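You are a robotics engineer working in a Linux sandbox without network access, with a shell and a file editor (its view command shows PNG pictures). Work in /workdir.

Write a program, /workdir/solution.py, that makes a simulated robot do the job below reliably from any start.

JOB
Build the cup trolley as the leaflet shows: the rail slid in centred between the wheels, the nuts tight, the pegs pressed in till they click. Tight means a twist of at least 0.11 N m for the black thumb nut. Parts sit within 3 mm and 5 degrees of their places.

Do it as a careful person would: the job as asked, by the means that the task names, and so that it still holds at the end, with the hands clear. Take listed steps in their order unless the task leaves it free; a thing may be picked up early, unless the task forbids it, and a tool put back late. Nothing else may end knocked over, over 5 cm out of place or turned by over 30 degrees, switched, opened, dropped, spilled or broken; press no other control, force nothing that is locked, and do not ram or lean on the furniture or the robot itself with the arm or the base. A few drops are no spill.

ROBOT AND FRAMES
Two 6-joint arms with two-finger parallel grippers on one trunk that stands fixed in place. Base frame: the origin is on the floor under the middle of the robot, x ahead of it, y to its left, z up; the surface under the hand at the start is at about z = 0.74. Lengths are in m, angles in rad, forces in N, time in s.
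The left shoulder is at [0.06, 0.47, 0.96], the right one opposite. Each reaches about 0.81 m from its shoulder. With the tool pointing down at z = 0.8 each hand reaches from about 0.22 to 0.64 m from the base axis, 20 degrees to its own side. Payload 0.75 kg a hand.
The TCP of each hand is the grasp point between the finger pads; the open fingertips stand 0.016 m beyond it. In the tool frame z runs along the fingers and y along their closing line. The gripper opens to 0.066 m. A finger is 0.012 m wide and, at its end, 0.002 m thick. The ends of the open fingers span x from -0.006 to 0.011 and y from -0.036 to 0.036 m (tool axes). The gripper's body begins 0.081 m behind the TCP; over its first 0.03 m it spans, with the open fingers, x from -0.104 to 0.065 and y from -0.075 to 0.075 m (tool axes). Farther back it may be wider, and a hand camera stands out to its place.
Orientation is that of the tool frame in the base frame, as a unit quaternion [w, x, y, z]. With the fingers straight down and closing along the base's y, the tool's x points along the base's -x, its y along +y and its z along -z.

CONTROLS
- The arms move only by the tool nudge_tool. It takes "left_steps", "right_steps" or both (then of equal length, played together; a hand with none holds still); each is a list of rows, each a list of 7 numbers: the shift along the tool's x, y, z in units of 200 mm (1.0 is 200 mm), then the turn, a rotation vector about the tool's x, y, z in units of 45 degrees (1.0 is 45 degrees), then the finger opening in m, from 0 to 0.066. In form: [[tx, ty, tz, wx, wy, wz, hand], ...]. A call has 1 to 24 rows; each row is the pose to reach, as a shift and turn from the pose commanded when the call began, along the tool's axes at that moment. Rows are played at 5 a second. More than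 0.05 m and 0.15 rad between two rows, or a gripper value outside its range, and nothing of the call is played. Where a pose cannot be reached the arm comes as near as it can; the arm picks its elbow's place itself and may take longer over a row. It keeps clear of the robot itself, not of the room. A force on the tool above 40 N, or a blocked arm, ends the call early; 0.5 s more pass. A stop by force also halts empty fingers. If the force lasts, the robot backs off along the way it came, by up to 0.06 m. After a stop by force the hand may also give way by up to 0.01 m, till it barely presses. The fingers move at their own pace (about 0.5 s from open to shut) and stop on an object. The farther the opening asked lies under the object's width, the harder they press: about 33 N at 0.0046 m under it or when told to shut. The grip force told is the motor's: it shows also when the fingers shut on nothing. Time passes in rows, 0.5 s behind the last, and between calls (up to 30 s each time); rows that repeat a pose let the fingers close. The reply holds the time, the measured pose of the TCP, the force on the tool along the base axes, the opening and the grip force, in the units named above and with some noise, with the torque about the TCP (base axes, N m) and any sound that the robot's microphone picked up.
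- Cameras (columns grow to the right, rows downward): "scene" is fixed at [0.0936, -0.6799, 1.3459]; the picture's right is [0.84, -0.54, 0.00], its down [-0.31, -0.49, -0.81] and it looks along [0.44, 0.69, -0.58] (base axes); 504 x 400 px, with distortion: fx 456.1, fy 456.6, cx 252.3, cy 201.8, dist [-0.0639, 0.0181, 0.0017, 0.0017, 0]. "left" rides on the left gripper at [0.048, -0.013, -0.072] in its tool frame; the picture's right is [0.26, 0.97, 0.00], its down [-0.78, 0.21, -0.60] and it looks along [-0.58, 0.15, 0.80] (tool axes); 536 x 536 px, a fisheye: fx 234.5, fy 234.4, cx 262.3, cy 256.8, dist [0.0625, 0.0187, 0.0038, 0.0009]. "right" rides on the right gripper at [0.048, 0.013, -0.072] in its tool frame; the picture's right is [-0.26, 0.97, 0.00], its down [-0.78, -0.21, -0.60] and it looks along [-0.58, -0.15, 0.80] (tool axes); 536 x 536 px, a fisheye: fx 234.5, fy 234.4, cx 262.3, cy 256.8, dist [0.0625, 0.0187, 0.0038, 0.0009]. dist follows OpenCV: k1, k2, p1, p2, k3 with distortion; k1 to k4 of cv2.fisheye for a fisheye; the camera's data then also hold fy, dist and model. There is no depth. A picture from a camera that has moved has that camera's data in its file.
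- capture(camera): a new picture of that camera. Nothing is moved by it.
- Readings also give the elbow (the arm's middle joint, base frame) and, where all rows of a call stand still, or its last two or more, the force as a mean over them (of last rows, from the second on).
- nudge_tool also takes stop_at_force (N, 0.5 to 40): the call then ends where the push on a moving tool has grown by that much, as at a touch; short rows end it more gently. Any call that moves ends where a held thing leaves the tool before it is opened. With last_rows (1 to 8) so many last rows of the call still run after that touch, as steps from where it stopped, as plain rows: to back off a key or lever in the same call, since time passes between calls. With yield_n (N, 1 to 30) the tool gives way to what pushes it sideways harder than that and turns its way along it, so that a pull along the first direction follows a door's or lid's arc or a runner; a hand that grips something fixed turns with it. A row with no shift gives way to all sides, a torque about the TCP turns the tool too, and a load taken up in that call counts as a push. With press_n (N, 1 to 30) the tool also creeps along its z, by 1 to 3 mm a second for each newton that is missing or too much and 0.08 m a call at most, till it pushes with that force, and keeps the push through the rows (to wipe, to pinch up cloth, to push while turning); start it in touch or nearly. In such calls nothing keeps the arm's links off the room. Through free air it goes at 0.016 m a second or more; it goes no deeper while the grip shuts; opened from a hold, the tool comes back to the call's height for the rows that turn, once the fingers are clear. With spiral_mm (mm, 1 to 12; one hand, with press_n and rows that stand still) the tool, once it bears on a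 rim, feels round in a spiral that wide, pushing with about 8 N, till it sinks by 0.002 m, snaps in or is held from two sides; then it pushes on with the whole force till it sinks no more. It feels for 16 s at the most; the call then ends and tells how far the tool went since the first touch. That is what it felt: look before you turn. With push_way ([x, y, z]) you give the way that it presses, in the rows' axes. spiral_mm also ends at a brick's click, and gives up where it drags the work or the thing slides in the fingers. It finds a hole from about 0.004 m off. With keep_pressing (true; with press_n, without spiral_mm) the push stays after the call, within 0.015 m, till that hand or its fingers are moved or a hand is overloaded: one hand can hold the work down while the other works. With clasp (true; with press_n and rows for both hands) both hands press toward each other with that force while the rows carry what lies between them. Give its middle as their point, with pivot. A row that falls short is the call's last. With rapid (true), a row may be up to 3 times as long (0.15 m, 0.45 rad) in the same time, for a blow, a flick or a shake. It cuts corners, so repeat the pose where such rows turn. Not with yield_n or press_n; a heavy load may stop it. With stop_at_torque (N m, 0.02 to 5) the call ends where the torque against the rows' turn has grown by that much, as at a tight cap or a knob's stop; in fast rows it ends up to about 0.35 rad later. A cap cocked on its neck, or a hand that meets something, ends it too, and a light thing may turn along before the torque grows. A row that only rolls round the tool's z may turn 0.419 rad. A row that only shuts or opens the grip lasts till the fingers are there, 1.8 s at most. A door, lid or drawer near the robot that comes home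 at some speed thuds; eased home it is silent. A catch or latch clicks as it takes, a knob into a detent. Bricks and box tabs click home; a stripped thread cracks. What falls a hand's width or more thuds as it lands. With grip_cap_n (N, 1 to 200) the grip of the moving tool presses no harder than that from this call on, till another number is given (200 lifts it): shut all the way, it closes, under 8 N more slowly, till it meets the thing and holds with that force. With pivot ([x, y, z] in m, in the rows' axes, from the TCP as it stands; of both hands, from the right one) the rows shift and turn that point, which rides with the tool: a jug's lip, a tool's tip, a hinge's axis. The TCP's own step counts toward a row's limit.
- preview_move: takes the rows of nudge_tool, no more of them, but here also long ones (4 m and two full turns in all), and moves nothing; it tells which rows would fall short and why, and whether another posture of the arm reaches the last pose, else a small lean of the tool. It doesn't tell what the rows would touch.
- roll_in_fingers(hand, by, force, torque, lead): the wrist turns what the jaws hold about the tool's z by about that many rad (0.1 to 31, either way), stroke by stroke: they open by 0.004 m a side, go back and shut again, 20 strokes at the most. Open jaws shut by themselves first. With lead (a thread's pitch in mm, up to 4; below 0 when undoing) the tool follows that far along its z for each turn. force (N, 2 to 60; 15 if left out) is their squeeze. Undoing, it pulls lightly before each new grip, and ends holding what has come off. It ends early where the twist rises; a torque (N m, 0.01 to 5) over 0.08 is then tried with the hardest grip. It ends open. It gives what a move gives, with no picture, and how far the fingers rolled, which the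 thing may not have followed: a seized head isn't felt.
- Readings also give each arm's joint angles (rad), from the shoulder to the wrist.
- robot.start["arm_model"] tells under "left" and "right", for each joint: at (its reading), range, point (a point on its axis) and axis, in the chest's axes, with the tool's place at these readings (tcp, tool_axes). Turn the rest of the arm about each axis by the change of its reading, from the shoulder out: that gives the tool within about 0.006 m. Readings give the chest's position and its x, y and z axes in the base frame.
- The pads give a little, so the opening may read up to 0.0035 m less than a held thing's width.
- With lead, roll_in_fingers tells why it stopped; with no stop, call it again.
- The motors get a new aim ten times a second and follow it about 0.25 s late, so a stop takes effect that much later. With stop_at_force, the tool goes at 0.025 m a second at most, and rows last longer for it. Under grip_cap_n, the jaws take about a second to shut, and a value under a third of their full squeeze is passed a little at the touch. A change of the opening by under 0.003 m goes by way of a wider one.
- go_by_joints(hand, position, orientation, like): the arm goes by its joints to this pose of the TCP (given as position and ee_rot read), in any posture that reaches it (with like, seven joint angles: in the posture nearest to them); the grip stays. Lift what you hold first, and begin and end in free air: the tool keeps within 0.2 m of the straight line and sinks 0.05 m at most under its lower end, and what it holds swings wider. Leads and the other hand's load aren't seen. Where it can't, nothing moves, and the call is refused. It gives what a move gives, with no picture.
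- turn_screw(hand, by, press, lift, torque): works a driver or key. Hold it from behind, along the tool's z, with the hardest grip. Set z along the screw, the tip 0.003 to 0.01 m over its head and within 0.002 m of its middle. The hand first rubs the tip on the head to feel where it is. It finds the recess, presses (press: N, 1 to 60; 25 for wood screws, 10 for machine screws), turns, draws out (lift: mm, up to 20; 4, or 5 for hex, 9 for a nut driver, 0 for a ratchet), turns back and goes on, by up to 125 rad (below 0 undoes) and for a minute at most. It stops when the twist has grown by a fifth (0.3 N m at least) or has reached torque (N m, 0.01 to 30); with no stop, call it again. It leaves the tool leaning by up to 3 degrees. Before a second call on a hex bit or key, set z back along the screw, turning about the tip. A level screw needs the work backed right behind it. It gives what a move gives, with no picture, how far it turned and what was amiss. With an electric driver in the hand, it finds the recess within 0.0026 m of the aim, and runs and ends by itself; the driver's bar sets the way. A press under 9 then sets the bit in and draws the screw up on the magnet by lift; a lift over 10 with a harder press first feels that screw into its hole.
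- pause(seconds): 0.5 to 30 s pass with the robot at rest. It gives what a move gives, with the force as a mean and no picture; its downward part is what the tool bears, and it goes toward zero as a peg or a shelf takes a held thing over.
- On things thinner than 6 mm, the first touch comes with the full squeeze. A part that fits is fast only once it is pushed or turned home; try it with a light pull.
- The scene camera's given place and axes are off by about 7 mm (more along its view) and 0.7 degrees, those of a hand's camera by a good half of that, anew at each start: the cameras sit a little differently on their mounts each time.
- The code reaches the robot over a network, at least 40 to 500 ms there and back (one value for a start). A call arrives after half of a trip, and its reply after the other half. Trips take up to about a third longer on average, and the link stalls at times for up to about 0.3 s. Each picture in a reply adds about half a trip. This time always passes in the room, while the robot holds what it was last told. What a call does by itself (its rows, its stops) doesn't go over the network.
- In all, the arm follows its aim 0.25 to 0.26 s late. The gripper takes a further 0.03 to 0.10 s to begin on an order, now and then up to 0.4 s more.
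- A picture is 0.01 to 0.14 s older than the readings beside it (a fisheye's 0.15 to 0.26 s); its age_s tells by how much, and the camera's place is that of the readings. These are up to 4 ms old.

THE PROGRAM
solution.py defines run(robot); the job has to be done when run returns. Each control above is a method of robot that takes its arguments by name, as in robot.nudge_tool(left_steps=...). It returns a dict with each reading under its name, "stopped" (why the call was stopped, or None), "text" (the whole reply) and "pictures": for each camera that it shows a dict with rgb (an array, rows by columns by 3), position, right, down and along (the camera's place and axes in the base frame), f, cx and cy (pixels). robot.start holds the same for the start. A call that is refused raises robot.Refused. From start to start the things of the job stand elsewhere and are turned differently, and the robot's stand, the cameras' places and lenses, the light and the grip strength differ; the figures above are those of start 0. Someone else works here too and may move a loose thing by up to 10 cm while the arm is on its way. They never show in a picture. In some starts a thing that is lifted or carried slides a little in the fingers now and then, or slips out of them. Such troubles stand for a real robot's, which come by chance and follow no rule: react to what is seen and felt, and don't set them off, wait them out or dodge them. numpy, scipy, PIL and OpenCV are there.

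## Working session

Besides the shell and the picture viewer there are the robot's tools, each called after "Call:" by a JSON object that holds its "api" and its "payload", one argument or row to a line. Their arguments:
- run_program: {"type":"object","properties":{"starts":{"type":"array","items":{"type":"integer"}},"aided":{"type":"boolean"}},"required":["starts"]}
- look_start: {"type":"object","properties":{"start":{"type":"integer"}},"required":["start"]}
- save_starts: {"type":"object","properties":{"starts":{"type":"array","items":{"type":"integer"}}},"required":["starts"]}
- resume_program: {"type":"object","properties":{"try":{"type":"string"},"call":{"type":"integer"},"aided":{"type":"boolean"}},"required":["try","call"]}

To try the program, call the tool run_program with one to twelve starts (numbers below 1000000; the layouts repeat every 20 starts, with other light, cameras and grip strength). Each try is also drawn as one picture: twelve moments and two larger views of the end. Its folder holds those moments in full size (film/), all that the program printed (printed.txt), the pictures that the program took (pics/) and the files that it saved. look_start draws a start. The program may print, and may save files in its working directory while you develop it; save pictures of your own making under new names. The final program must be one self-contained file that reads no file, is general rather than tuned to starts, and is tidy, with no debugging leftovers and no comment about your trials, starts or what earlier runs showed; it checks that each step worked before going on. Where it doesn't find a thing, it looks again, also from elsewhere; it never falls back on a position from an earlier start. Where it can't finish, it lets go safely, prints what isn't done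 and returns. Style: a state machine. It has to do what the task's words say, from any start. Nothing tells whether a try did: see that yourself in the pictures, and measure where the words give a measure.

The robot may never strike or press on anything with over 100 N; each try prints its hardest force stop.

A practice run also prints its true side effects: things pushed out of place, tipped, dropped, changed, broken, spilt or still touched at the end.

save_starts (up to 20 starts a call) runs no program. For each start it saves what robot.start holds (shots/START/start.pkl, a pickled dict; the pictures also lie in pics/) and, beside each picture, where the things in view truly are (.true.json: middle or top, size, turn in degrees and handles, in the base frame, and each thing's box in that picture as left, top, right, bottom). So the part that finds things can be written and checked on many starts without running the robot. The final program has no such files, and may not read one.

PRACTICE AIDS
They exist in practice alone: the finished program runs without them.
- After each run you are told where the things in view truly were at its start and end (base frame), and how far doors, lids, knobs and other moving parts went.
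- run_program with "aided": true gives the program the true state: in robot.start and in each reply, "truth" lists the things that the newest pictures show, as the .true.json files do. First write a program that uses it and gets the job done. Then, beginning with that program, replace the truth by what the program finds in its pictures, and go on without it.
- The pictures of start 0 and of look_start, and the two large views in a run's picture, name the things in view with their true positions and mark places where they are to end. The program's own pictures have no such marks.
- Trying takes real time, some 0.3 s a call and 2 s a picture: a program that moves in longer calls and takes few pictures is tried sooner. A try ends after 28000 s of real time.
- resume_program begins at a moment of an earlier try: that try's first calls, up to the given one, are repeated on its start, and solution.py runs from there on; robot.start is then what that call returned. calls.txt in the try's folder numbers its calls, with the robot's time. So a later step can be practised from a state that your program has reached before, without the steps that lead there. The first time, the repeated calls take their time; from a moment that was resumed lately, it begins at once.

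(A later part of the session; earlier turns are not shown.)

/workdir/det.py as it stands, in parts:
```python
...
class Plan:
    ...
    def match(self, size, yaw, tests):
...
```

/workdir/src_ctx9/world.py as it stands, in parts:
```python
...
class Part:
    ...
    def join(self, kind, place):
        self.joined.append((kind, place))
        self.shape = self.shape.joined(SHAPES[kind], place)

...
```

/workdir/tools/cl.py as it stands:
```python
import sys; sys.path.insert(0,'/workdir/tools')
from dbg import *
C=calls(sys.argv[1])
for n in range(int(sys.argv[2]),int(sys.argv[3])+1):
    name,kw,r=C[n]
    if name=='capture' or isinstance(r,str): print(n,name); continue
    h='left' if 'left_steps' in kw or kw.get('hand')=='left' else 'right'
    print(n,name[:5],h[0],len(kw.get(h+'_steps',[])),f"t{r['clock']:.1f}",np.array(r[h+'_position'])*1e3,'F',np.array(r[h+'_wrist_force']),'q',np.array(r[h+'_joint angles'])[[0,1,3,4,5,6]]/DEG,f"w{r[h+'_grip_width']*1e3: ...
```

```bash
cd /workdir; export PYTHONPATH=$PYTHONPATH:/workdir/tools; ls runs/032_start93/film; awk '$2>480 && $2<760' runs/032_start93/calls.txt | grep capture | awk '{printf "%s@%s ",$1,$2}'; ls runs/032_start93/pics | grep png | sort -n | awk -F_ '$1>230 && $1<400' | tr '\n' ' '; cat tools/mont.py
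```

```text
00_0s.png
01_75s.png
02_128s.png
03_209s.png
04_322s.png
05_511s.png
06_724s.png
07_972s.png
08_1202s.png
09_1484s.png
10_1837s.png
11_2176s.png
210@484.1 218@503.6 220@508.6 226@520.6 234@535.5 236@540.5 239@544.4 243@554.8 247@559.9 251@568.2 258@584.0 260@587.6 262@591.5 264@594.7 266@597.8 268@601.5 271@609.6 273@613.7 275@616.9 277@620.0 279@623.9 282@652.1 284@656.1 286@659.0 288@662.1 290@666.6 293@677.4 295@681.8 297@684.9 299@688.0 301@691.9 303@713.6 305@717.7 307@720.6 309@723.7 311@727.5 314@736.5 316@740.3 318@743.4 320@746.4 322@750.6 231_left.png 239_left.png 242_right.png 249_right.png 257_right.png 259_right.png 266_right.png 274_right.png 277_right.png 280_right.png 284_right.png 288_right.png 292_right.png 300_right.png 302_right.png 304_right.png 306_right.png 308_right.png 311_right.png 314_left.png 316_left.png 318_left.png 320_left.png 322_left.png 326_right.png 328_right.png 330_right.png 332_right.png 334_right.png 337_left.png 339_left.png 342_left.png 344_left.png 346_left.png 348_right.png 350_right.png 352_right.png 355_right.png 357_right.png 360_left.png 362_left.png 364_left.png 366_left.png 368_left.png 371_left.png 375_left.png 379_left.png 382_right.png 385_right.png 388_right.png 391_right.png 395_right.png 399_right.png import sys,cv2,numpy as np,os
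# usage: mont.py out cols scale [rot] files...
out=sys.argv[1]; cols=int(sys.argv[2]); sc=float(sys.argv[3]); fs=sys.argv[4:]
rot=False; crop=None
while fs and (fs[0]=='rot' or fs[0].startswith('crop=')):
    if fs[0]=='rot': rot=True
    else: crop=[int(v) for v in fs[0][5:].split(',')]
    fs=fs[1:]
ims=[]
for f in fs:
    im=cv2.imread(f)
    if crop: im=im[crop[1]:crop[3],crop[0]:crop[2]]
    if rot: im=cv2.rotate(im,cv2.ROTATE_180)
    im=cv2.resize(im,None,fx=sc,fy=sc,interpolation=cv2.INTER_CUBIC if sc>=1 else cv2.INTER_AREA)
    cv2.putText(im,os.path.basename(f)[:-4],(4,16),0,0.5,(0,255,255),1)
    ims.append(im)
H=max(i.shape[0] for i in ims);W=max(i.shape[1] for i in ims)
rows=(len(ims)+cols-1)//cols
M=np.zeros((rows*H,cols*W,3),np.uint8)
for k,i in enumerate(ims): M[k//cols*H:k//cols*H+i.shape[0],k%cols*W:k%cols*W+i.shape[1]]=i
cv2.imwrite(out,M)
```

```bash
cd /workdir/runs/032_start93/pics; python3 /workdir/tools/mont.py /workdir/v/a.png 4 0.62 280_right.png 284_right.png 288_right.png 292_right.png 300_right.png 302_right.png 304_right.png 306_right.png 308_right.png 311_right.png 314_left.png 326_right.png; cd ../film; python3 /workdir/tools/mont.py /workdir/v/b.png 3 2.2 crop=150,90,340,290 04_322s.png 05_511s.png 06_724s.png 07_972s.png 10_1837s.png 11_2176s.png
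```

```text
(no output)
```

View /workdir/v/a.png

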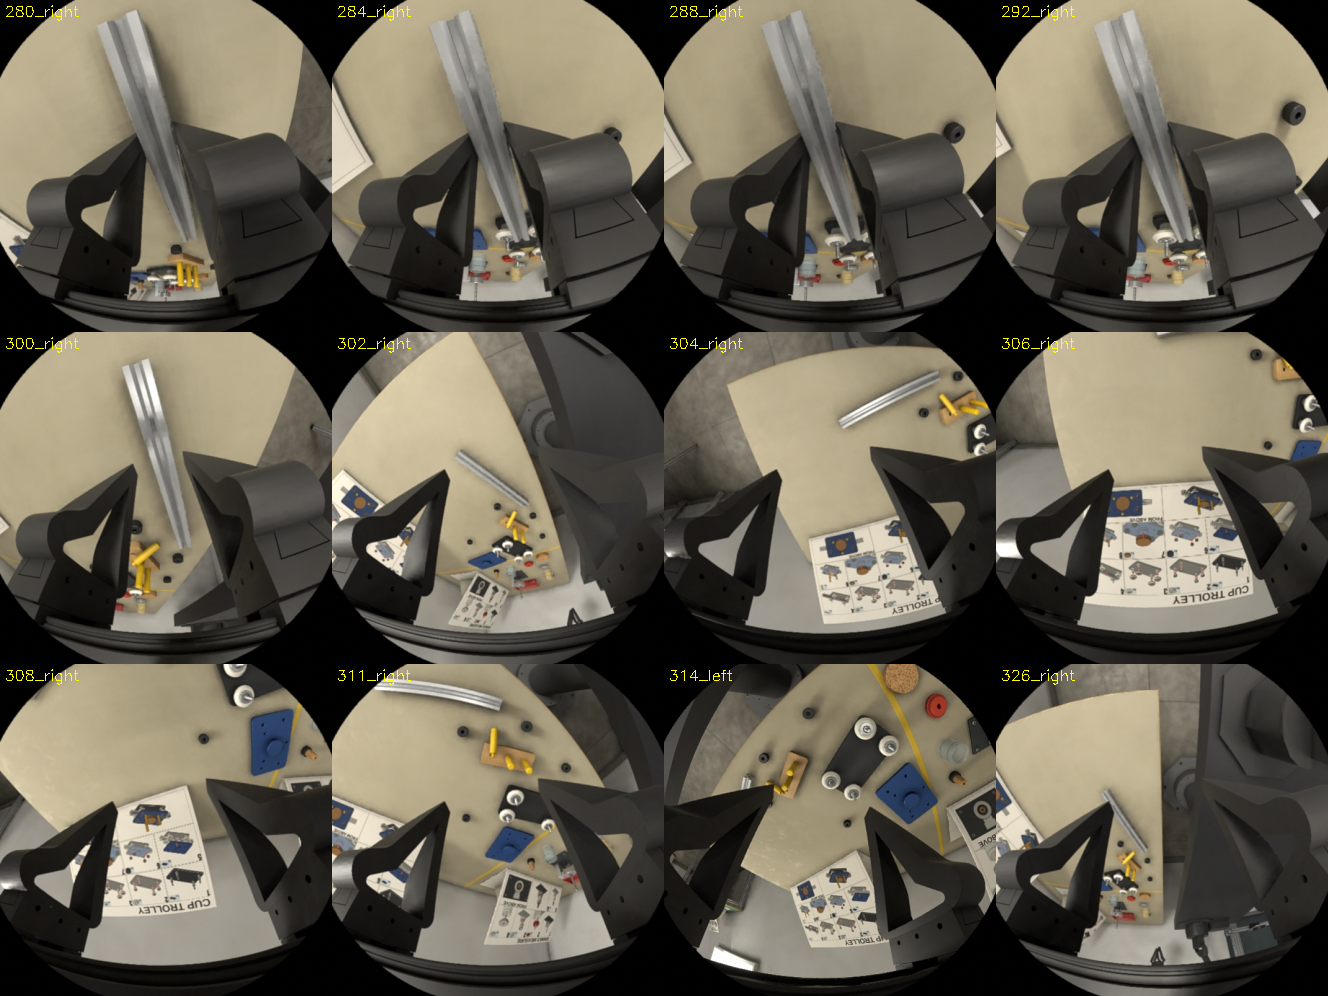

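View /workdir/v/b.png

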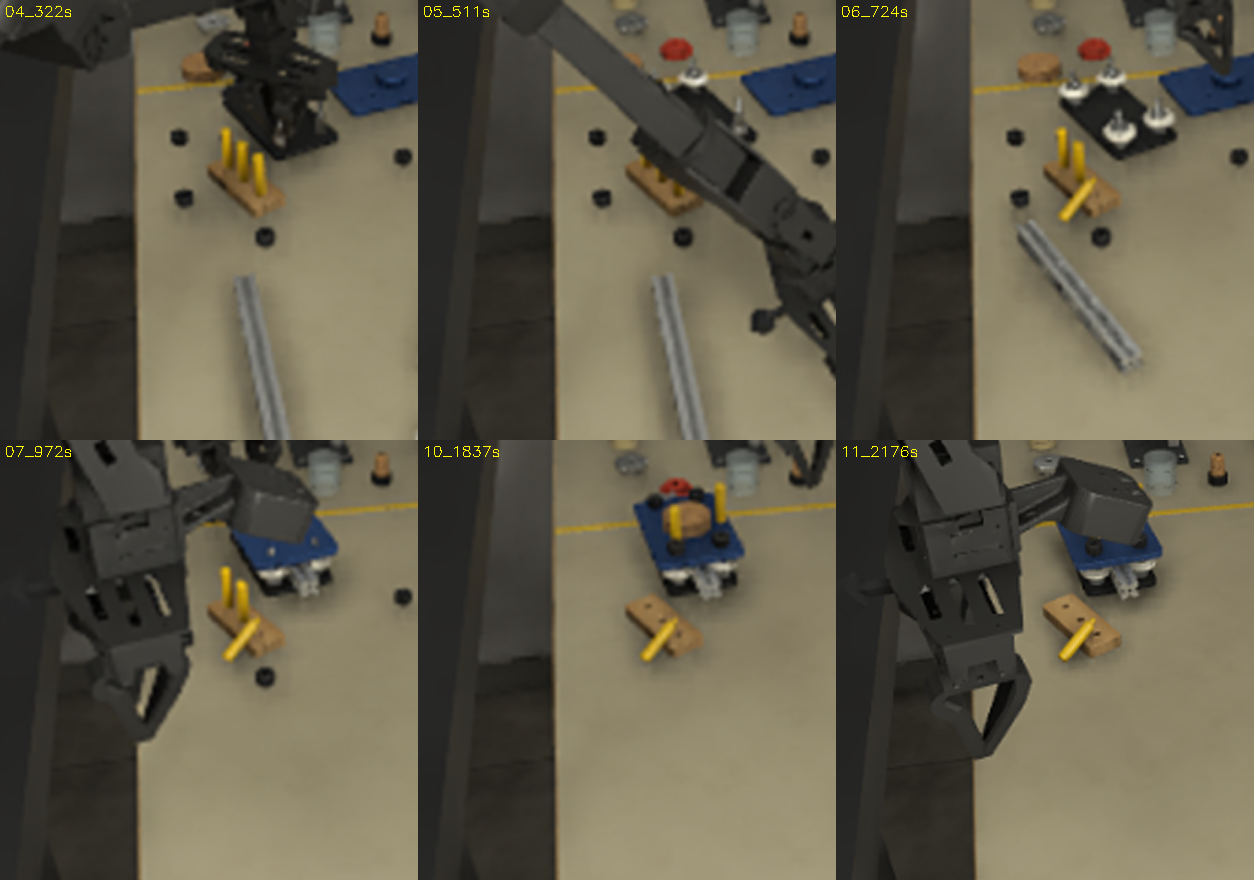

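```bash
cd /workdir/runs/032_start88; ls pics | grep png | sort -n | awk -F_ '$1>700' | tr '\n' ' '; echo; awk '$2>1380' calls.txt | awk '{printf "%s@%.0f%s ",$1,$2,substr($4,1,1)}' | cut -c1-2500; cat pics/000_left.json
```

```text
704_right.png 710_right.png 716_right.png 723_right.png 729_right.png 734_right.png 740_right.png 742_right.png 745_right.png 747_right.png 749_right.png 751_right.png 754_left.png 756_left.png 758_left.png 760_left.png 762_left.png 765_right.png 771_right.png 779_right.png 784_right.png 792_right.png 797_right.png 804_right.png 812_right.png 818_right.png 823_right.png 827_right.png 834_right.png 836_right.png 838_right.png 840_right.png 843_right.png 845_right.png 848_left.png 850_left.png 852_left.png 854_left.png 856_left.png 859_right.png 866_right.png 872_right.png 880_right.png 886_right.png 891_right.png 895_right.png 902_right.png 904_right.png 906_right.png 908_right.png 910_right.png 913_right.png 916_left.png 918_left.png 920_left.png 922_left.png 924_left.png 927_right.png 934_right.png 940_right.png 947_right.png 953_right.png 960_right.png 962_right.png 968_right.png 970_right.png 972_right.png 974_right.png 976_right.png 978_right.png 981_left.png 983_left.png 985_left.png 987_left.png 989_left.png 993_right.png 998_right.png 1004_right.png 1011_right.png 1018_right.png 1023_right.png 1027_right.png 1030_right.png 1036_right.png 1043_right.png 1049_right.png 1056_right.png 1063_right.png 1065_right.png 1067_right.png 1069_right.png 1071_right.png 1073_right.png 1076_left.png 1078_left.png 1080_left.png 1082_left.png 1084_left.png 1088_right.png 1090_right.png 1092_right.png 1094_right.png 1096_right.png 1099_left.png 1101_left.png 1103_left.png 1105_left.png 1107_left.png 1109_right.png 1113_right.png 1115_right.png 1117_right.png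 1119_right.png 1121_right.png 1124_left.png 1127_left.png 1129_left.png 1131_left.png 1133_left.png 1136_right.png 1138_right.png 1140_right.png 1142_right.png 1144_right.png 1147_left.png 1149_left.png 1151_left.png 1153_left.png 1155_left.png 1157_right.png 1161_right.png 1163_right.png 1165_right.png 1167_right.png 1169_right.png 1173_left.png 1175_left.png 1177_left.png 1179_left.png 1181_left.png 1184_right.png 1186_right.png 1188_right.png 1190_right.png 1192_right.png 1195_left.png 1197_left.png 1199_left.png 1201_left.png 1203_left.png 1205_right.png 1207_right.png 1209_right.png 1211_right.png 1213_right.png 1216_left.png 1218_left.png 1220_left.png 1223_left.png 1225_left.png 1228_right.png 
670@1384n 671@1386n 672@1386c 673@1388n 674@1390n 675@1395n 676@1396n 677@1396c 678@1398n 679@1401n 680@1403n 681@1404n 682@1407n 683@1407c 684@1411n 685@1412c 686@1415n 687@1416c 688@1419n 689@1419c 690@1422n 691@1422c 692@1426n 693@1426c 694@1431n 695@1434n 696@1435c 697@1439n 698@1439c 699@1442n 700@1442c 701@1445n 702@1445c 703@1449n 704@1450c 705@1469n 706@1474n 707@1474c 708@1477n 709@1478n 710@1480n 711@1486n 712@1487n 713@1487c 714@1489n 715@1490n 716@1494n 717@1499n 718@1504n 719@1506n 720@1506c 721@1508n 722@1511n 723@1517n 724@1522n 725@1522c 726@1524n 727@1525n 728@1526n 729@1528n 730@1529n 731@1532n 732@1536n 733@1537c 734@1539n 735@1541n 736@1543n 737@1547n 738@1547c 739@1549n 740@1551n 741@1554n 742@1559n 743@1564n 744@1566n 745@1566c 746@1568n 747@1570n 748@1573n 749@1578n 750@1584n 751@1585n 752@1586c 753@1587n 754@1590n 755@1596n 756@1601n 757@1603n 758@1603c 759@1606n 760@1612n 761@1617n 762@1619n 763@1619c 764@1621n 765@1622n 766@1627n 767@1627c 768@1629n 769@1630n 770@1634n 771@1635n 772@1636n 773@1638n 774@1639c 775@1644n 776@1644c 777@1648n 778@1648c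 779@1651n 780@1651c 781@1654n 782@1654c 783@1659n 784@1659c 785@1663n 786@1667n 787@1667c 788@1671n 789@1671c 790@1674n 791@1675c 792@1678n 793@1678c 794@1682n 795@1682c 796@1703n 797@1708n 798@1708c 799@1711n 800@1712n 801@1714n 802@1715n 803@1717n 804@1722n 805@1722c 806@1724n 807@1727n 808@1732n 809@1738n 810@1739n 811@1740c 812@1741n 813@1743n 814@1746n 815@1751n 816@1757n 817@1758n 818@1758c 819@1760n 820@1764n 821@1769n 822@1774n 823@1776n 824@1776c 825@1780n 826@1785n 827@1790n 828@1792n 829@1792c 830@1794n 831@1796n 832@1800n 833@1800c 834@1802n 835@1805n 836@1810n 837@1812n 838@1813n 839@1815n 840@1816c 841@1820n 842@1820c 843@1824n 844@1824c 845@1828n 846@1828c 847@1831n 848@1831c 849@1835n 850@1835c 851@1840n 852@1844n 853@1844c 854@1848n 855@1848c 856@1851n 857@1851c 858@1854n 859@1854c 860@1858n 861@1859c 862@1879n 863@1884n 864@1885c 865@1887n 866@1889n 867@1890n 868@1892n 869@1894n 870@1898n 871@1898c 872@1900n 873@1904n 874@1909n 875@1914n 876@1916n 877@1916c 878@1918n 879@1921n 880@1926n 881@1932n 882@1934n 883@1934c 884@1936n 885@1939n 886@1944n 887@1950n 888@1951n 889@1951c 890@1953n 891@1955n 892@1958n 893@1963n 894@1968n 895@1970n 896@1970c 897@1975n 898@1975c 899@1977n 900@1980n 901@1982n 902@1983n 903@1986n 904@1986c 905@1990n 906@1991c 907@1994n 908@1995c 909@1998n 910@1998c 911@2001n 912@2001c 913@2005n 914@2006c 915@2010n 916@2014n 917@2014c 918@2018n 919@2018c 
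{"position": [0.2925, 0.0833, 1.0868], "right": [-0.2558, 0.9666, 0.0136], "down": [0.7818, 0.1986, 0.591], "along": [0.5687, 0.1618, -0.8065], "f": 234.5, "cx": 262.3, "cy": 256.8, "fy": 234.4, "dist": [0.0625, 0.0187, 0.0038, 0.0009], "model": "fisheye", "age_s": 0.227}
```

```bash
cd /workdir/runs/032_start88/pics; python3 /workdir/tools/mont.py /workdir/v/a.png 4 1.1 crop=120,60,420,360 765_right.png 771_right.png 779_right.png 784_right.png 792_right.png 797_right.png 804_right.png 812_right.png 818_right.png 823_right.png 827_right.png 834_right.png
```

```text
(no output)
```

View /workdir/v/a.png

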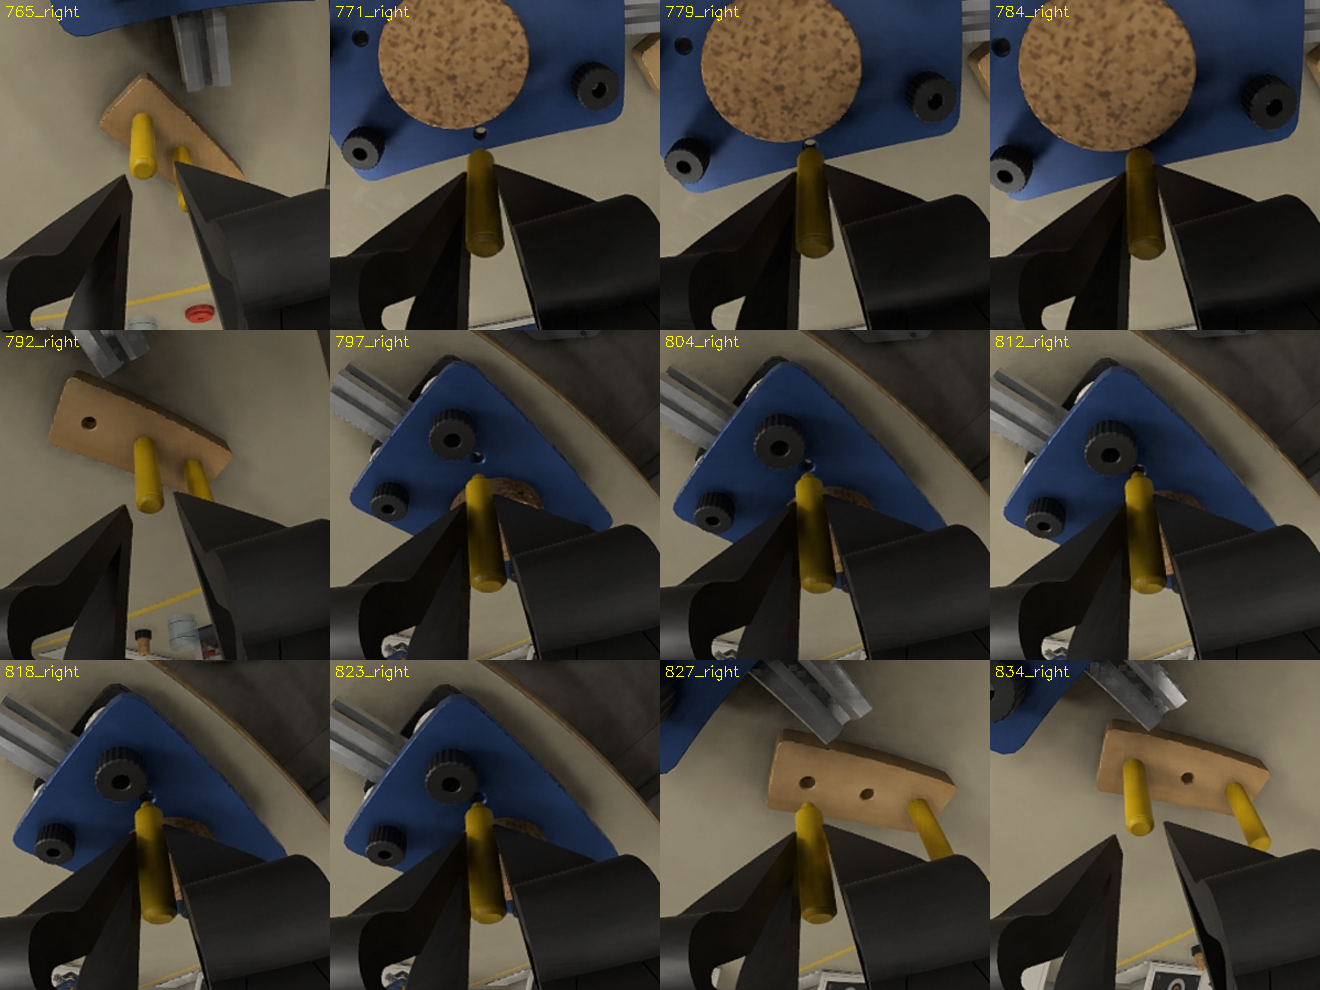

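```bash
cd /workdir; n=$(grep -n "== .* pegs t" runs/031_start77/log.txt | head -1 | cut -d: -f1); tail -n +$n runs/031_start77/log.txt | grep -v "^  T" | cut -c1-170 | head -120
```

```text
== 638 pegs t 1197
 take peg [350.9  37.1] right cost 2.7 tilt 10 head 31
 L640 r peg 0.89 [ 0.   0.3 -0. ]
   at [-0.4  0.9 -0.3]
 L643 r peg 0.80 [-0.2 -0.2  0. ]
 L646 r plate 0.84 [ 0.8  1.1 -0. ] held 0.91 [ 1.8  0.  -1.9  0.2 -0.5 -0. ] w10.5
   sunk -0.0 [0.5 0.8]
   sunk 1.6 [-0.4  0.7]
   sunk 0.9 [-0.9 -0.6]
 L653 r plate 0.82 [-0.2 -0.4  0.5] held 0.88 [ 1.3 -0.2 -0.4  0.2  2.6 -0. ] w10.5
   sunk 1.3 [-0.7  0.4]
   sunk 1.8 [-0.1  1.5]
   sunk 0.7 [-0.6 -0.2]
 L659 r plate 0.82 [-0.5 -0.7  0.8] held 0.86 [ 1.8 -0.  -0.6  0.1  3.6 -0. ] w10.5
   sunk 0.0 [0.1 0.8]
   sunk -0.1 [2.1 1.7]
   sunk 0.0 [-1.2 -0.1]
 L666 r plate 0.79 [-0.1 -0.3  0.1] held 0.84 [ 1.  -0.1 -0.4  0.   1.9 -0. ] w10.5
   sunk 1.6 [-0.7  0.7]
   sunk 1.1 [-0.9  0.5]
   sunk -0.0 [-0.4  1.4]
 L672 r plate 0.81 [ 0.6  0.6 -0.4] held 0.83 [ 1.3 -0.  -0.5  0.2  2.5 -0. ] w10.5
pegs: the peg doesn't go in
== 673 recover t 1284
 L676 r holder 0.94 [ 1.  -0.6 -1.2] held 0.75 [-0.1 -0.1  0.   0.1 -0.2 -0. ] w10.5
   sunk 5.6 [ 0.6 -1.5]
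 L682 r peg 0.84 [-1.4  0.2  0. ]
== 682 survey t 1301
   peg 0.91
   peg 0.89
   peg 0.83
== 703 nuts t 1340
== 703 pad t 1340
== 703 pegs t 1340
 take peg [351.4  35.2] right cost 2.7 tilt 10 head 21
 L706 r peg 0.73 [ 0.4  0.5 -0. ]
   at [-0.6 -0.3 -0.8]
 L709 r peg 0.93 [ 0.6 -0.9 -0. ]
 L712 r plate 0.84 [ 0.8  1.  -0.3] held 0.83 [ 0.4  0.3 -0.  -0.2  0.4  0. ] w10.7
   sunk 1.9 [-0.1  0.2]
   sunk 1.2 [0.4 0.4]
   sunk 0.8 [-0.3  0.1]
 L718 r plate 0.80 [-0.2 -0.2  0.2] held 0.83 [ 1.7  0.1 -0.4  0.   3.3  0. ] w10.7
   sunk 0.9 [0.7 0. ]
   sunk 1.9 [0.1 0.4]
   sunk 0.5 [-0.3 -0.2]
 L725 r plate 0.80 [-0.5 -0.4  0.3] held 0.92 [ 1.7  0.  -0.5  0.   3.3 -0. ] w10.7
   sunk 0.8 [1.4 0.4]
   sunk 1.9 [-0.4  1.2]
   sunk 1.2 [-1.  -0.1]
 L732 r plate 0.79 [-0.5 -0.5  0.6] held 0.90 [ 1.4 -0.  -0.5  0.2  2.7 -0. ] w10.7
   sunk 1.7 [-0.5  0.8]
   sunk -0.1 [-0.1  0.9]
   sunk 2.7 [-0.2  0.5]
 L737 r plate 0.80 [-0.  0.  0.] held 0.90 [ 1.8 -0.1 -0.8  0.1  3.8 -0. ] w10.7
   press 5 [-1.4  0.6 39.2]
   press 7 [-1.6  0.1 38.3]
   heard: snap
   press 9 [-1.5  0.1 35.7]
 L744 r plate 0.85 [-0.2 -0.1 -0. ]
   lean (np.float64(0.92), array([-0.3,  0.4]))
== 744 pegs t 1451
 take peg [327.9  93.8] left cost 3.4 tilt 10 head 1
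 L747 l peg 0.61 [-0.1 -0.1 -0. ]
   at [-0.1  0.3 -0.7]
 L750 l peg 0.77 [ 0.4 -0.6 -0. ]
 L753 l plate 0.72 [-1.   0.1 -0.1] held 0.83 [ 0.7 -0.1 -0.1 -0.1  1.1  0. ] w10.5
   sunk 2.9 [-0.2  0.9]
 L757 l plate 0.68 [ 0.2 -0.2  0.2] held 0.83 [ 0.   0.1 -0.1 -0.1  0.3  0. ] w10.5
   press 5 [-0.1  0.4 38.4]
   press 7 [-0.3  0.4 38.3]
   press 9 [-0.4  0.6 36.4]
   press 11 [-0.4  0.6 36.4]
   heard: snap
   press 13 [-0.3  0.6 36. ]
 L766 l plate 0.76 [0.3 0.1 0.1]
   lean (np.float64(0.76), array([-9.8,  0.4]))
== 766 pegs t 1487
 take peg [339.7  63.6] right cost 4.4 tilt 10 head 4
 L769 r peg 0.97 [-1.1  0.3 -0. ]
   at [-0.  -0.3 -1.1]
 L772 r peg 0.82 [ 1.6  1.3 -0.1]
 L776 r plate 0.78 [ 0.3  0.1 -0. ] held 0.83 [ 0.7 -0.  -0.   0.1  0.8 -0. ] w10.6
   sunk 2.9 [-0.2  0.3]
 L779 r plate 0.73 [ 0. -0.  0.] held 0.81 [ 0.3 -0.1 -0.   0.1  0.3 -0. ] w10.6
   press 5 [-0.5  0.4 38.3]
   press 7 [-0.5  0.4 38.3]
   press 9 [-0.5  0.4 38.3]
   press 11 [-0.5  0.3 38. ]
   press 13 [-0.3  0.4 38. ]
   press 15 [-0.5  0.4 36.5]
   press 17 [-0.3  0.4 36.2]
   heard: snap
   press 19 [-0.7 -0.4 34.7]
 L791 r plate 0.81 [ 0.  -0.2 -0. ]
   lean (np.float64(0.93), array([0.6, 0.4]))
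== 791 pegs t 1537
== 791 finish t 1537
the trolley is built
== 793 done t 1545
```

```bash
cd /workdir/runs/031_start77; python3 /workdir/tools/mont.py /workdir/v/a.png 3 0.95 crop=220,150,680,650 o_646.png o_653.png o_659.png o_712.png o_718.png o_737.png; python3 /workdir/tools/cl.py 031_start77 712 738 2>/dev/null || (export PYTHONPATH=/workdir/tools; python3 /workdir/tools/cl.py 031_start77 712 738)
```

```text
712 capture
713 nudge r 4 t1377.0 [287.7 -93.7 825.1] F [-0.1 -0.3 -0.7] q [ 62.5  25.1 103.  -11.2  46.3  50.7] w10.7 g33 
714 nudge r 12 t1379.9 [287.1 -93.6 819.1] F [ 0.  -0.4  5.7] q [ 62.7  25.7 103.3 -11.7  45.3  50.9] w10.7 g33 
715 nudge r 23 t1385.1 [287.5 -93.4 819.8] F [-1.2  0.9  1.5] q [ 62.5  25.7 103.  -11.1  45.7  50.6] w10.7 g33 
716 nudge r 23 t1390.2 [286.8 -93.7 820.2] F [ 4.2  6.6 -2.2] q [ 62.7  25.5 103.4 -11.7  45.3  51. ] w10.7 g34 
717 nudge r 5 t1391.8 [287.8 -94.6 825.9] F [ 1.6  1.8 -1.2] q [ 62.4  25.  102.9 -11.   46.6  50.2] w10.7 g34 
718 capture
719 nudge r 4 t1393.5 [286.9 -93.3 825.3] F [-0.1  1.3 -1.6] q [ 63.7  24.1 105.1 -15.4  43.4  54.6] w10.7 g33 
720 nudge r 4 t1394.9 [286.5 -95.3 824.6] F [-1.  -3.  -2.1] q [ 63.7  24.1 105.3 -15.6  43.6  54.8] w10.7 g34 
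721 nudge r 12 t1397.9 [287.3 -94.1 820.3] F [ 0.2 -1.7  7.9] q [ 63.7  24.6 105.6 -16.   42.3  55.6] w10.7 g33 
722 nudge r 23 t1403.0 [286.7 -93.7 819.4] F [-1.8 -3.7  6.1] q [ 63.8  24.9 105.3 -15.9  42.7  55.4] w10.7 g33 
723 nudge r 23 t1408.2 [286.3 -94.3 820.7] F [ 2.1  7.3 -2.9] q [ 63.7  24.6 105.5 -15.7  42.6  55.3] w10.7 g33 
724 nudge r 5 t1409.8 [286.  -94.4 825.7] F [-1.8 -2.5 -2.9] q [ 63.7  24.  105.2 -15.3  43.6  54.5] w10.7 g33 
725 capture
726 nudge r 4 t1411.5 [286.8 -94.3 825.3] F [ 0.7  1.6 -1.3] q [ 64.8  23.2 107.5 -20.4  40.5  59.6] w10.7 g33 
727 nudge r 4 t1412.9 [286.3 -95.5 825.2] F [-0.9 -3.5 -1.4] q [ 64.9  23.2 107.6 -20.6  40.7  59.6] w10.7 g33 
728 nudge r 12 t1415.9 [287.6 -94.6 820.5] F [ 1.1  1.9 11.4] q [ 64.8  23.8 107.8 -21.1  39.6  60.3] w10.7 g34 
729 nudge r 23 t1421.0 [285.8 -93.8 819.4] F [-0.8 -2.5  5.8] q [ 65.   24.1 107.4 -20.8  40.1  60.1] w10.7 g33 
730 nudge r 23 t1426.2 [285.2 -95.1 820.1] F [ 0.7  6.6 -4.2] q [ 64.9  23.7 107.9 -20.7  39.7  60.1] w10.7 g33 
731 nudge r 5 t1427.8 [285.3 -95.7 825.8] F [-1.7 -2.2 -1.6] q [ 64.9  22.9 107.8 -20.2  40.5  59.5] w10.7 g33 
732 capture
733 nudge r 4 t1429.5 [286.4 -95.7 825.7] F [ 0.4 -0.9 -1.5] q [ 65.5  22.4 109.6 -24.5  38.   63.4] w10.7 g32 
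734 nudge r 12 t1432.5 [285.4 -94.8 819.9] F [1.2 0.7 5.9] q [ 65.8  23.1 109.9 -25.4  37.   64.4] w10.7 g33 
735 nudge r 23 t1437.6 [285.8 -94.7 821.7] F [-2.1 -1.2 -4.3] q [ 65.7  23.  109.6 -24.8  37.5  63.7] w10.7 g32 
736 nudge r 23 t1442.8 [285.7 -95.1 818.9] F [1.3 2.8 7.1] q [ 65.7  23.3 109.8 -25.1  37.1  63.9] w10.7 g33 
737 capture
738 nudge r 3 t1444.3 [284.  -95.2 817.8] F [-0.1  4.1  2.8] q [ 67.2  22.9 111.9 -32.3  35.   71.9] w10.7 g33 
```

View /workdir/v/a.png

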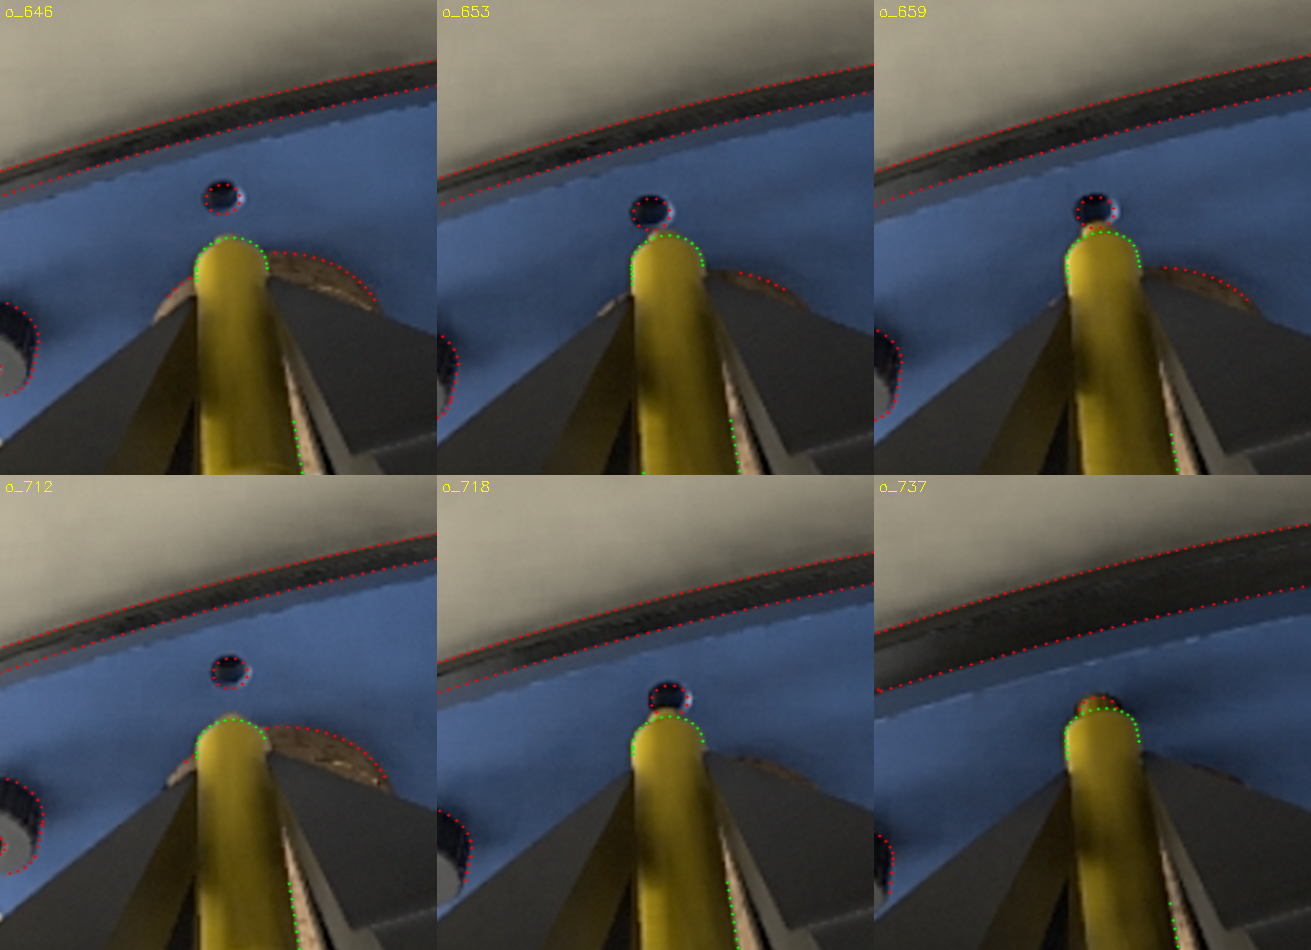

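```bash
cd /workdir; cat > tools/sk.py <<'EOF'
import sys,glob,re,collections
R=collections.defaultdict(list)
for pat in sys.argv[1:]:
  for f in sorted(glob.glob(f'/workdir/runs/{pat}_*/log.txt')):
    kind=None; seq=[]
    def flush():
        if kind and seq: R[(kind,hand)].append((f.split('/')[-2][4:].replace('start','s'),' '.join(seq)))
    for l in open(f):
        m=re.match(r' take (\w+) .* (left|right) cost .* tilt (\d+)',l)
        if m: flush(); kind,hand=m.group(1),m.group(2); seq=[f't{m.group(3)}']
        m=re.match(r'   sunk (\S+)',l)
        if m: seq.append(m.group(1))
        elif l.startswith(' L') and len(seq)>1 and seq[-1]!='|': seq.append('|')
    flush()
for k in sorted(R):
    rows=[(a,b.rstrip(' |')) for a,b in R[k] if len(b.split())>1]
    if rows: print(k,len(rows)); print('   '+'; '.join(b for a,b in rows))
EOF
python3 tools/sk.py 027 031
```

```text
('deck', 'left') 13
   t18 6.9; t0 5.1; t0 -1.0 -0.7 -1.3 | 0.2 0.5 4.1; t10 5.8; t0 5.0; t25 5.7; t10 7.3; t10 4.9; t10 7.3; t10 5.5; t18 6.5; t10 5.5; t0 6.5
('pad', 'left') 5
   t0 5.5; t18 5.3; t0 3.6; t10 5.6; t0 5.7
('pad', 'right') 8
   t0 6.0; t0 7.9; t0 6.9; t10 2.0 9.2; t0 5.4; t0 6.6; t10 2.8; t18 5.2
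('peg', 'left') 31
   t10 2.3; t0 2.2; t0 2.5; t0 2.9; t0 2.1; t0 3.1; t0 2.1; t0 1.6 2.0; t0 3.3; t0 2.5; t10 3.8; t0 1.6 0.3 1.2 | 1.9 1.4 -0.9 | 2.0; t0 2.6; t0 3.1; t10 2.6; t0 1.4 2.0 0.7 | 2.2; t0 2.9; t0 2.2; t18 4.8; t18 3.4; t0 2.4; t0 2.8; t0 3.1; t18 2.6; t10 2.9; t0 2.2; t0 3.8; t0 2.4; t0 2.0 0.4 2.2; t0 2.7; t0 3.9
('peg', 'right') 9
   t10 2.4; t18 2.6; t10 2.5; t10 2.3; t10 2.7; t18 2.8; t10 -0.0 1.6 0.9 | 1.3 1.8 0.7 | 0.0 -0.1 0.0 | 1.6 1.1 -0.0 | 5.6; t10 1.9 1.2 0.8 | 0.9 1.9 0.5 | 0.8 1.9 1.2 | 1.7 -0.1 2.7; t10 2.9
('spacer', 'left') 9
   t0 5.2 3.8; t10 7.0 5.2; t31 8.6 0.6 7.9; t0 4.6 0.9 1.4 0.5 | 1.9 2.8; t18 5.4 0.4 4.6; t10 5.1 5.1; t31 8.1 5.1; t0 0.7 4.5 -0.0 0.6 5.7; t0 8.9 7.2
('spacer', 'right') 58
   t0 6.4 5.8; t0 9.1 7.5; t0 7.6 4.6; t10 8.2 0.8 8.8; t18 6.6 2.9; t18 5.5 4.1; t25 6.5 3.9; t0 9.4 5.4; t10 11.1 1.9 7.0; t0 6.6 0.6 6.9; t0 8.4 0.2 8.4; t10 8.1 8.2; t0 8.8 7.0; t10 7.2 6.9; t0 6.1 0.7 -1.2 5.4; t0 5.9 8.3; t10 6.2 5.7; t18 6.7 7.0; t0 10.0 6.9; t10 7.9 2.2 3.4; t0 6.6 6.2; t0 6.0 5.9; t0 4.5 -0.8 -0.3 4.9; t0 6.4 0.4 2.4 0.1 | 5.1; t18 7.8 2.5; t0 7.9 -0.1 -0.2 0.2 | 0.7 7.1; t0 6.0 7.8; t0 4.8 4.9; t0 7.5 5.6; t10 5.3 0.6 4.1; t10 5.5 3.1; t0 4.6 3.7; t0 7.9 6.1; t18 4.6 3.7; t18 6.5 4.1; t10 8.5 6.9; t0 8.7 4.7; t10 6.2 1.5 5.8; t0 4.6 4.9; t0 9.1 6.6; t0 4.3 1.0 0.9 6.8; t0 7.2 2.8; t10 6.9 7.5; t31 5.2 1.6 6.3; t0 8.2 6.9; t10 6.4 6.0; t0 5.1 5.9; t0 9.4 6.5; t0 5.4 4.3; t0 6.7 5.7; t0 4.3 0.7 0.6 7.0; t0 6.0 1.3 0.3 5.5; t0 5.9 5.6; t0 7.6 8.2; t0 5.4 4.3; t0 7.8 2.8; t0 7.5 6.8; t10 6.3 4.5
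('wheel', 'right') 64
   t0 4.9 4.7; t0 7.2 6.6; t0 5.5 1.3 7.0; t0 6.8 0.7 7.9; t10 9.6 7.4; t18 7.9 6.2; t0 7.2 6.2; t0 8.1 6.2; t0 6.4 9.2; t10 8.2 7.5; t0 6.8 -0.1 6.2; t10 6.9 6.8; t0 8.6 8.1; t10 10.9 1.7 10.1; t0 5.2 -0.7 6.1; t0 6.0 5.3; t10 9.5 1.6 7.2; t18 7.2 8.6; t0 7.9 4.5; t10 9.3 6.6; t0 7.4 0.2 5.0; t10 7.1 4.7; t10 4.7 0.9 3.5; t0 5.7 -0.7 6.5; t10 8.4 7.3; t18 9.5 8.7; t0 8.2 7.0; t10 9.1 1.2 8.1; t0 7.5 4.3; t0 9.3 6.1; t10 4.2 4.0; t18 6.0 4.1; t0 6.3 4.6; t0 5.9 0.9 0.6 7.9; t10 5.7 1.7 5.7; t37 3.9 3.8; t10 8.4 6.6; t18 8.1 2.4 8.6; t0 9.0 4.8; t10 7.4 0.8 -0.7 7.0; t0 8.2 0.7 4.9; t0 7.5 2.3 4.9; t0 4.4 4.2; t10 5.1 2.2 4.9; t10 9.6 7.5; t18 7.1 6.1; t25 6.8 4.5; t48 7.0 1.8 8.1; t0 7.6 6.2; t10 6.5 5.9; t0 7.4 4.6; t0 7.0 5.9; t0 5.5 4.4; t0 7.0 1.9 6.3; t10 4.3 2.9; t10 4.6 1.5 5.2; t0 6.2 3.8; t0 9.1 7.4; t0 7.3 5.0; t0 6.4 9.0; t25 10.7 1.2 11.0; t31 8.2 6.4; t0 8.5 5.0; t0 6.4 5.2
```

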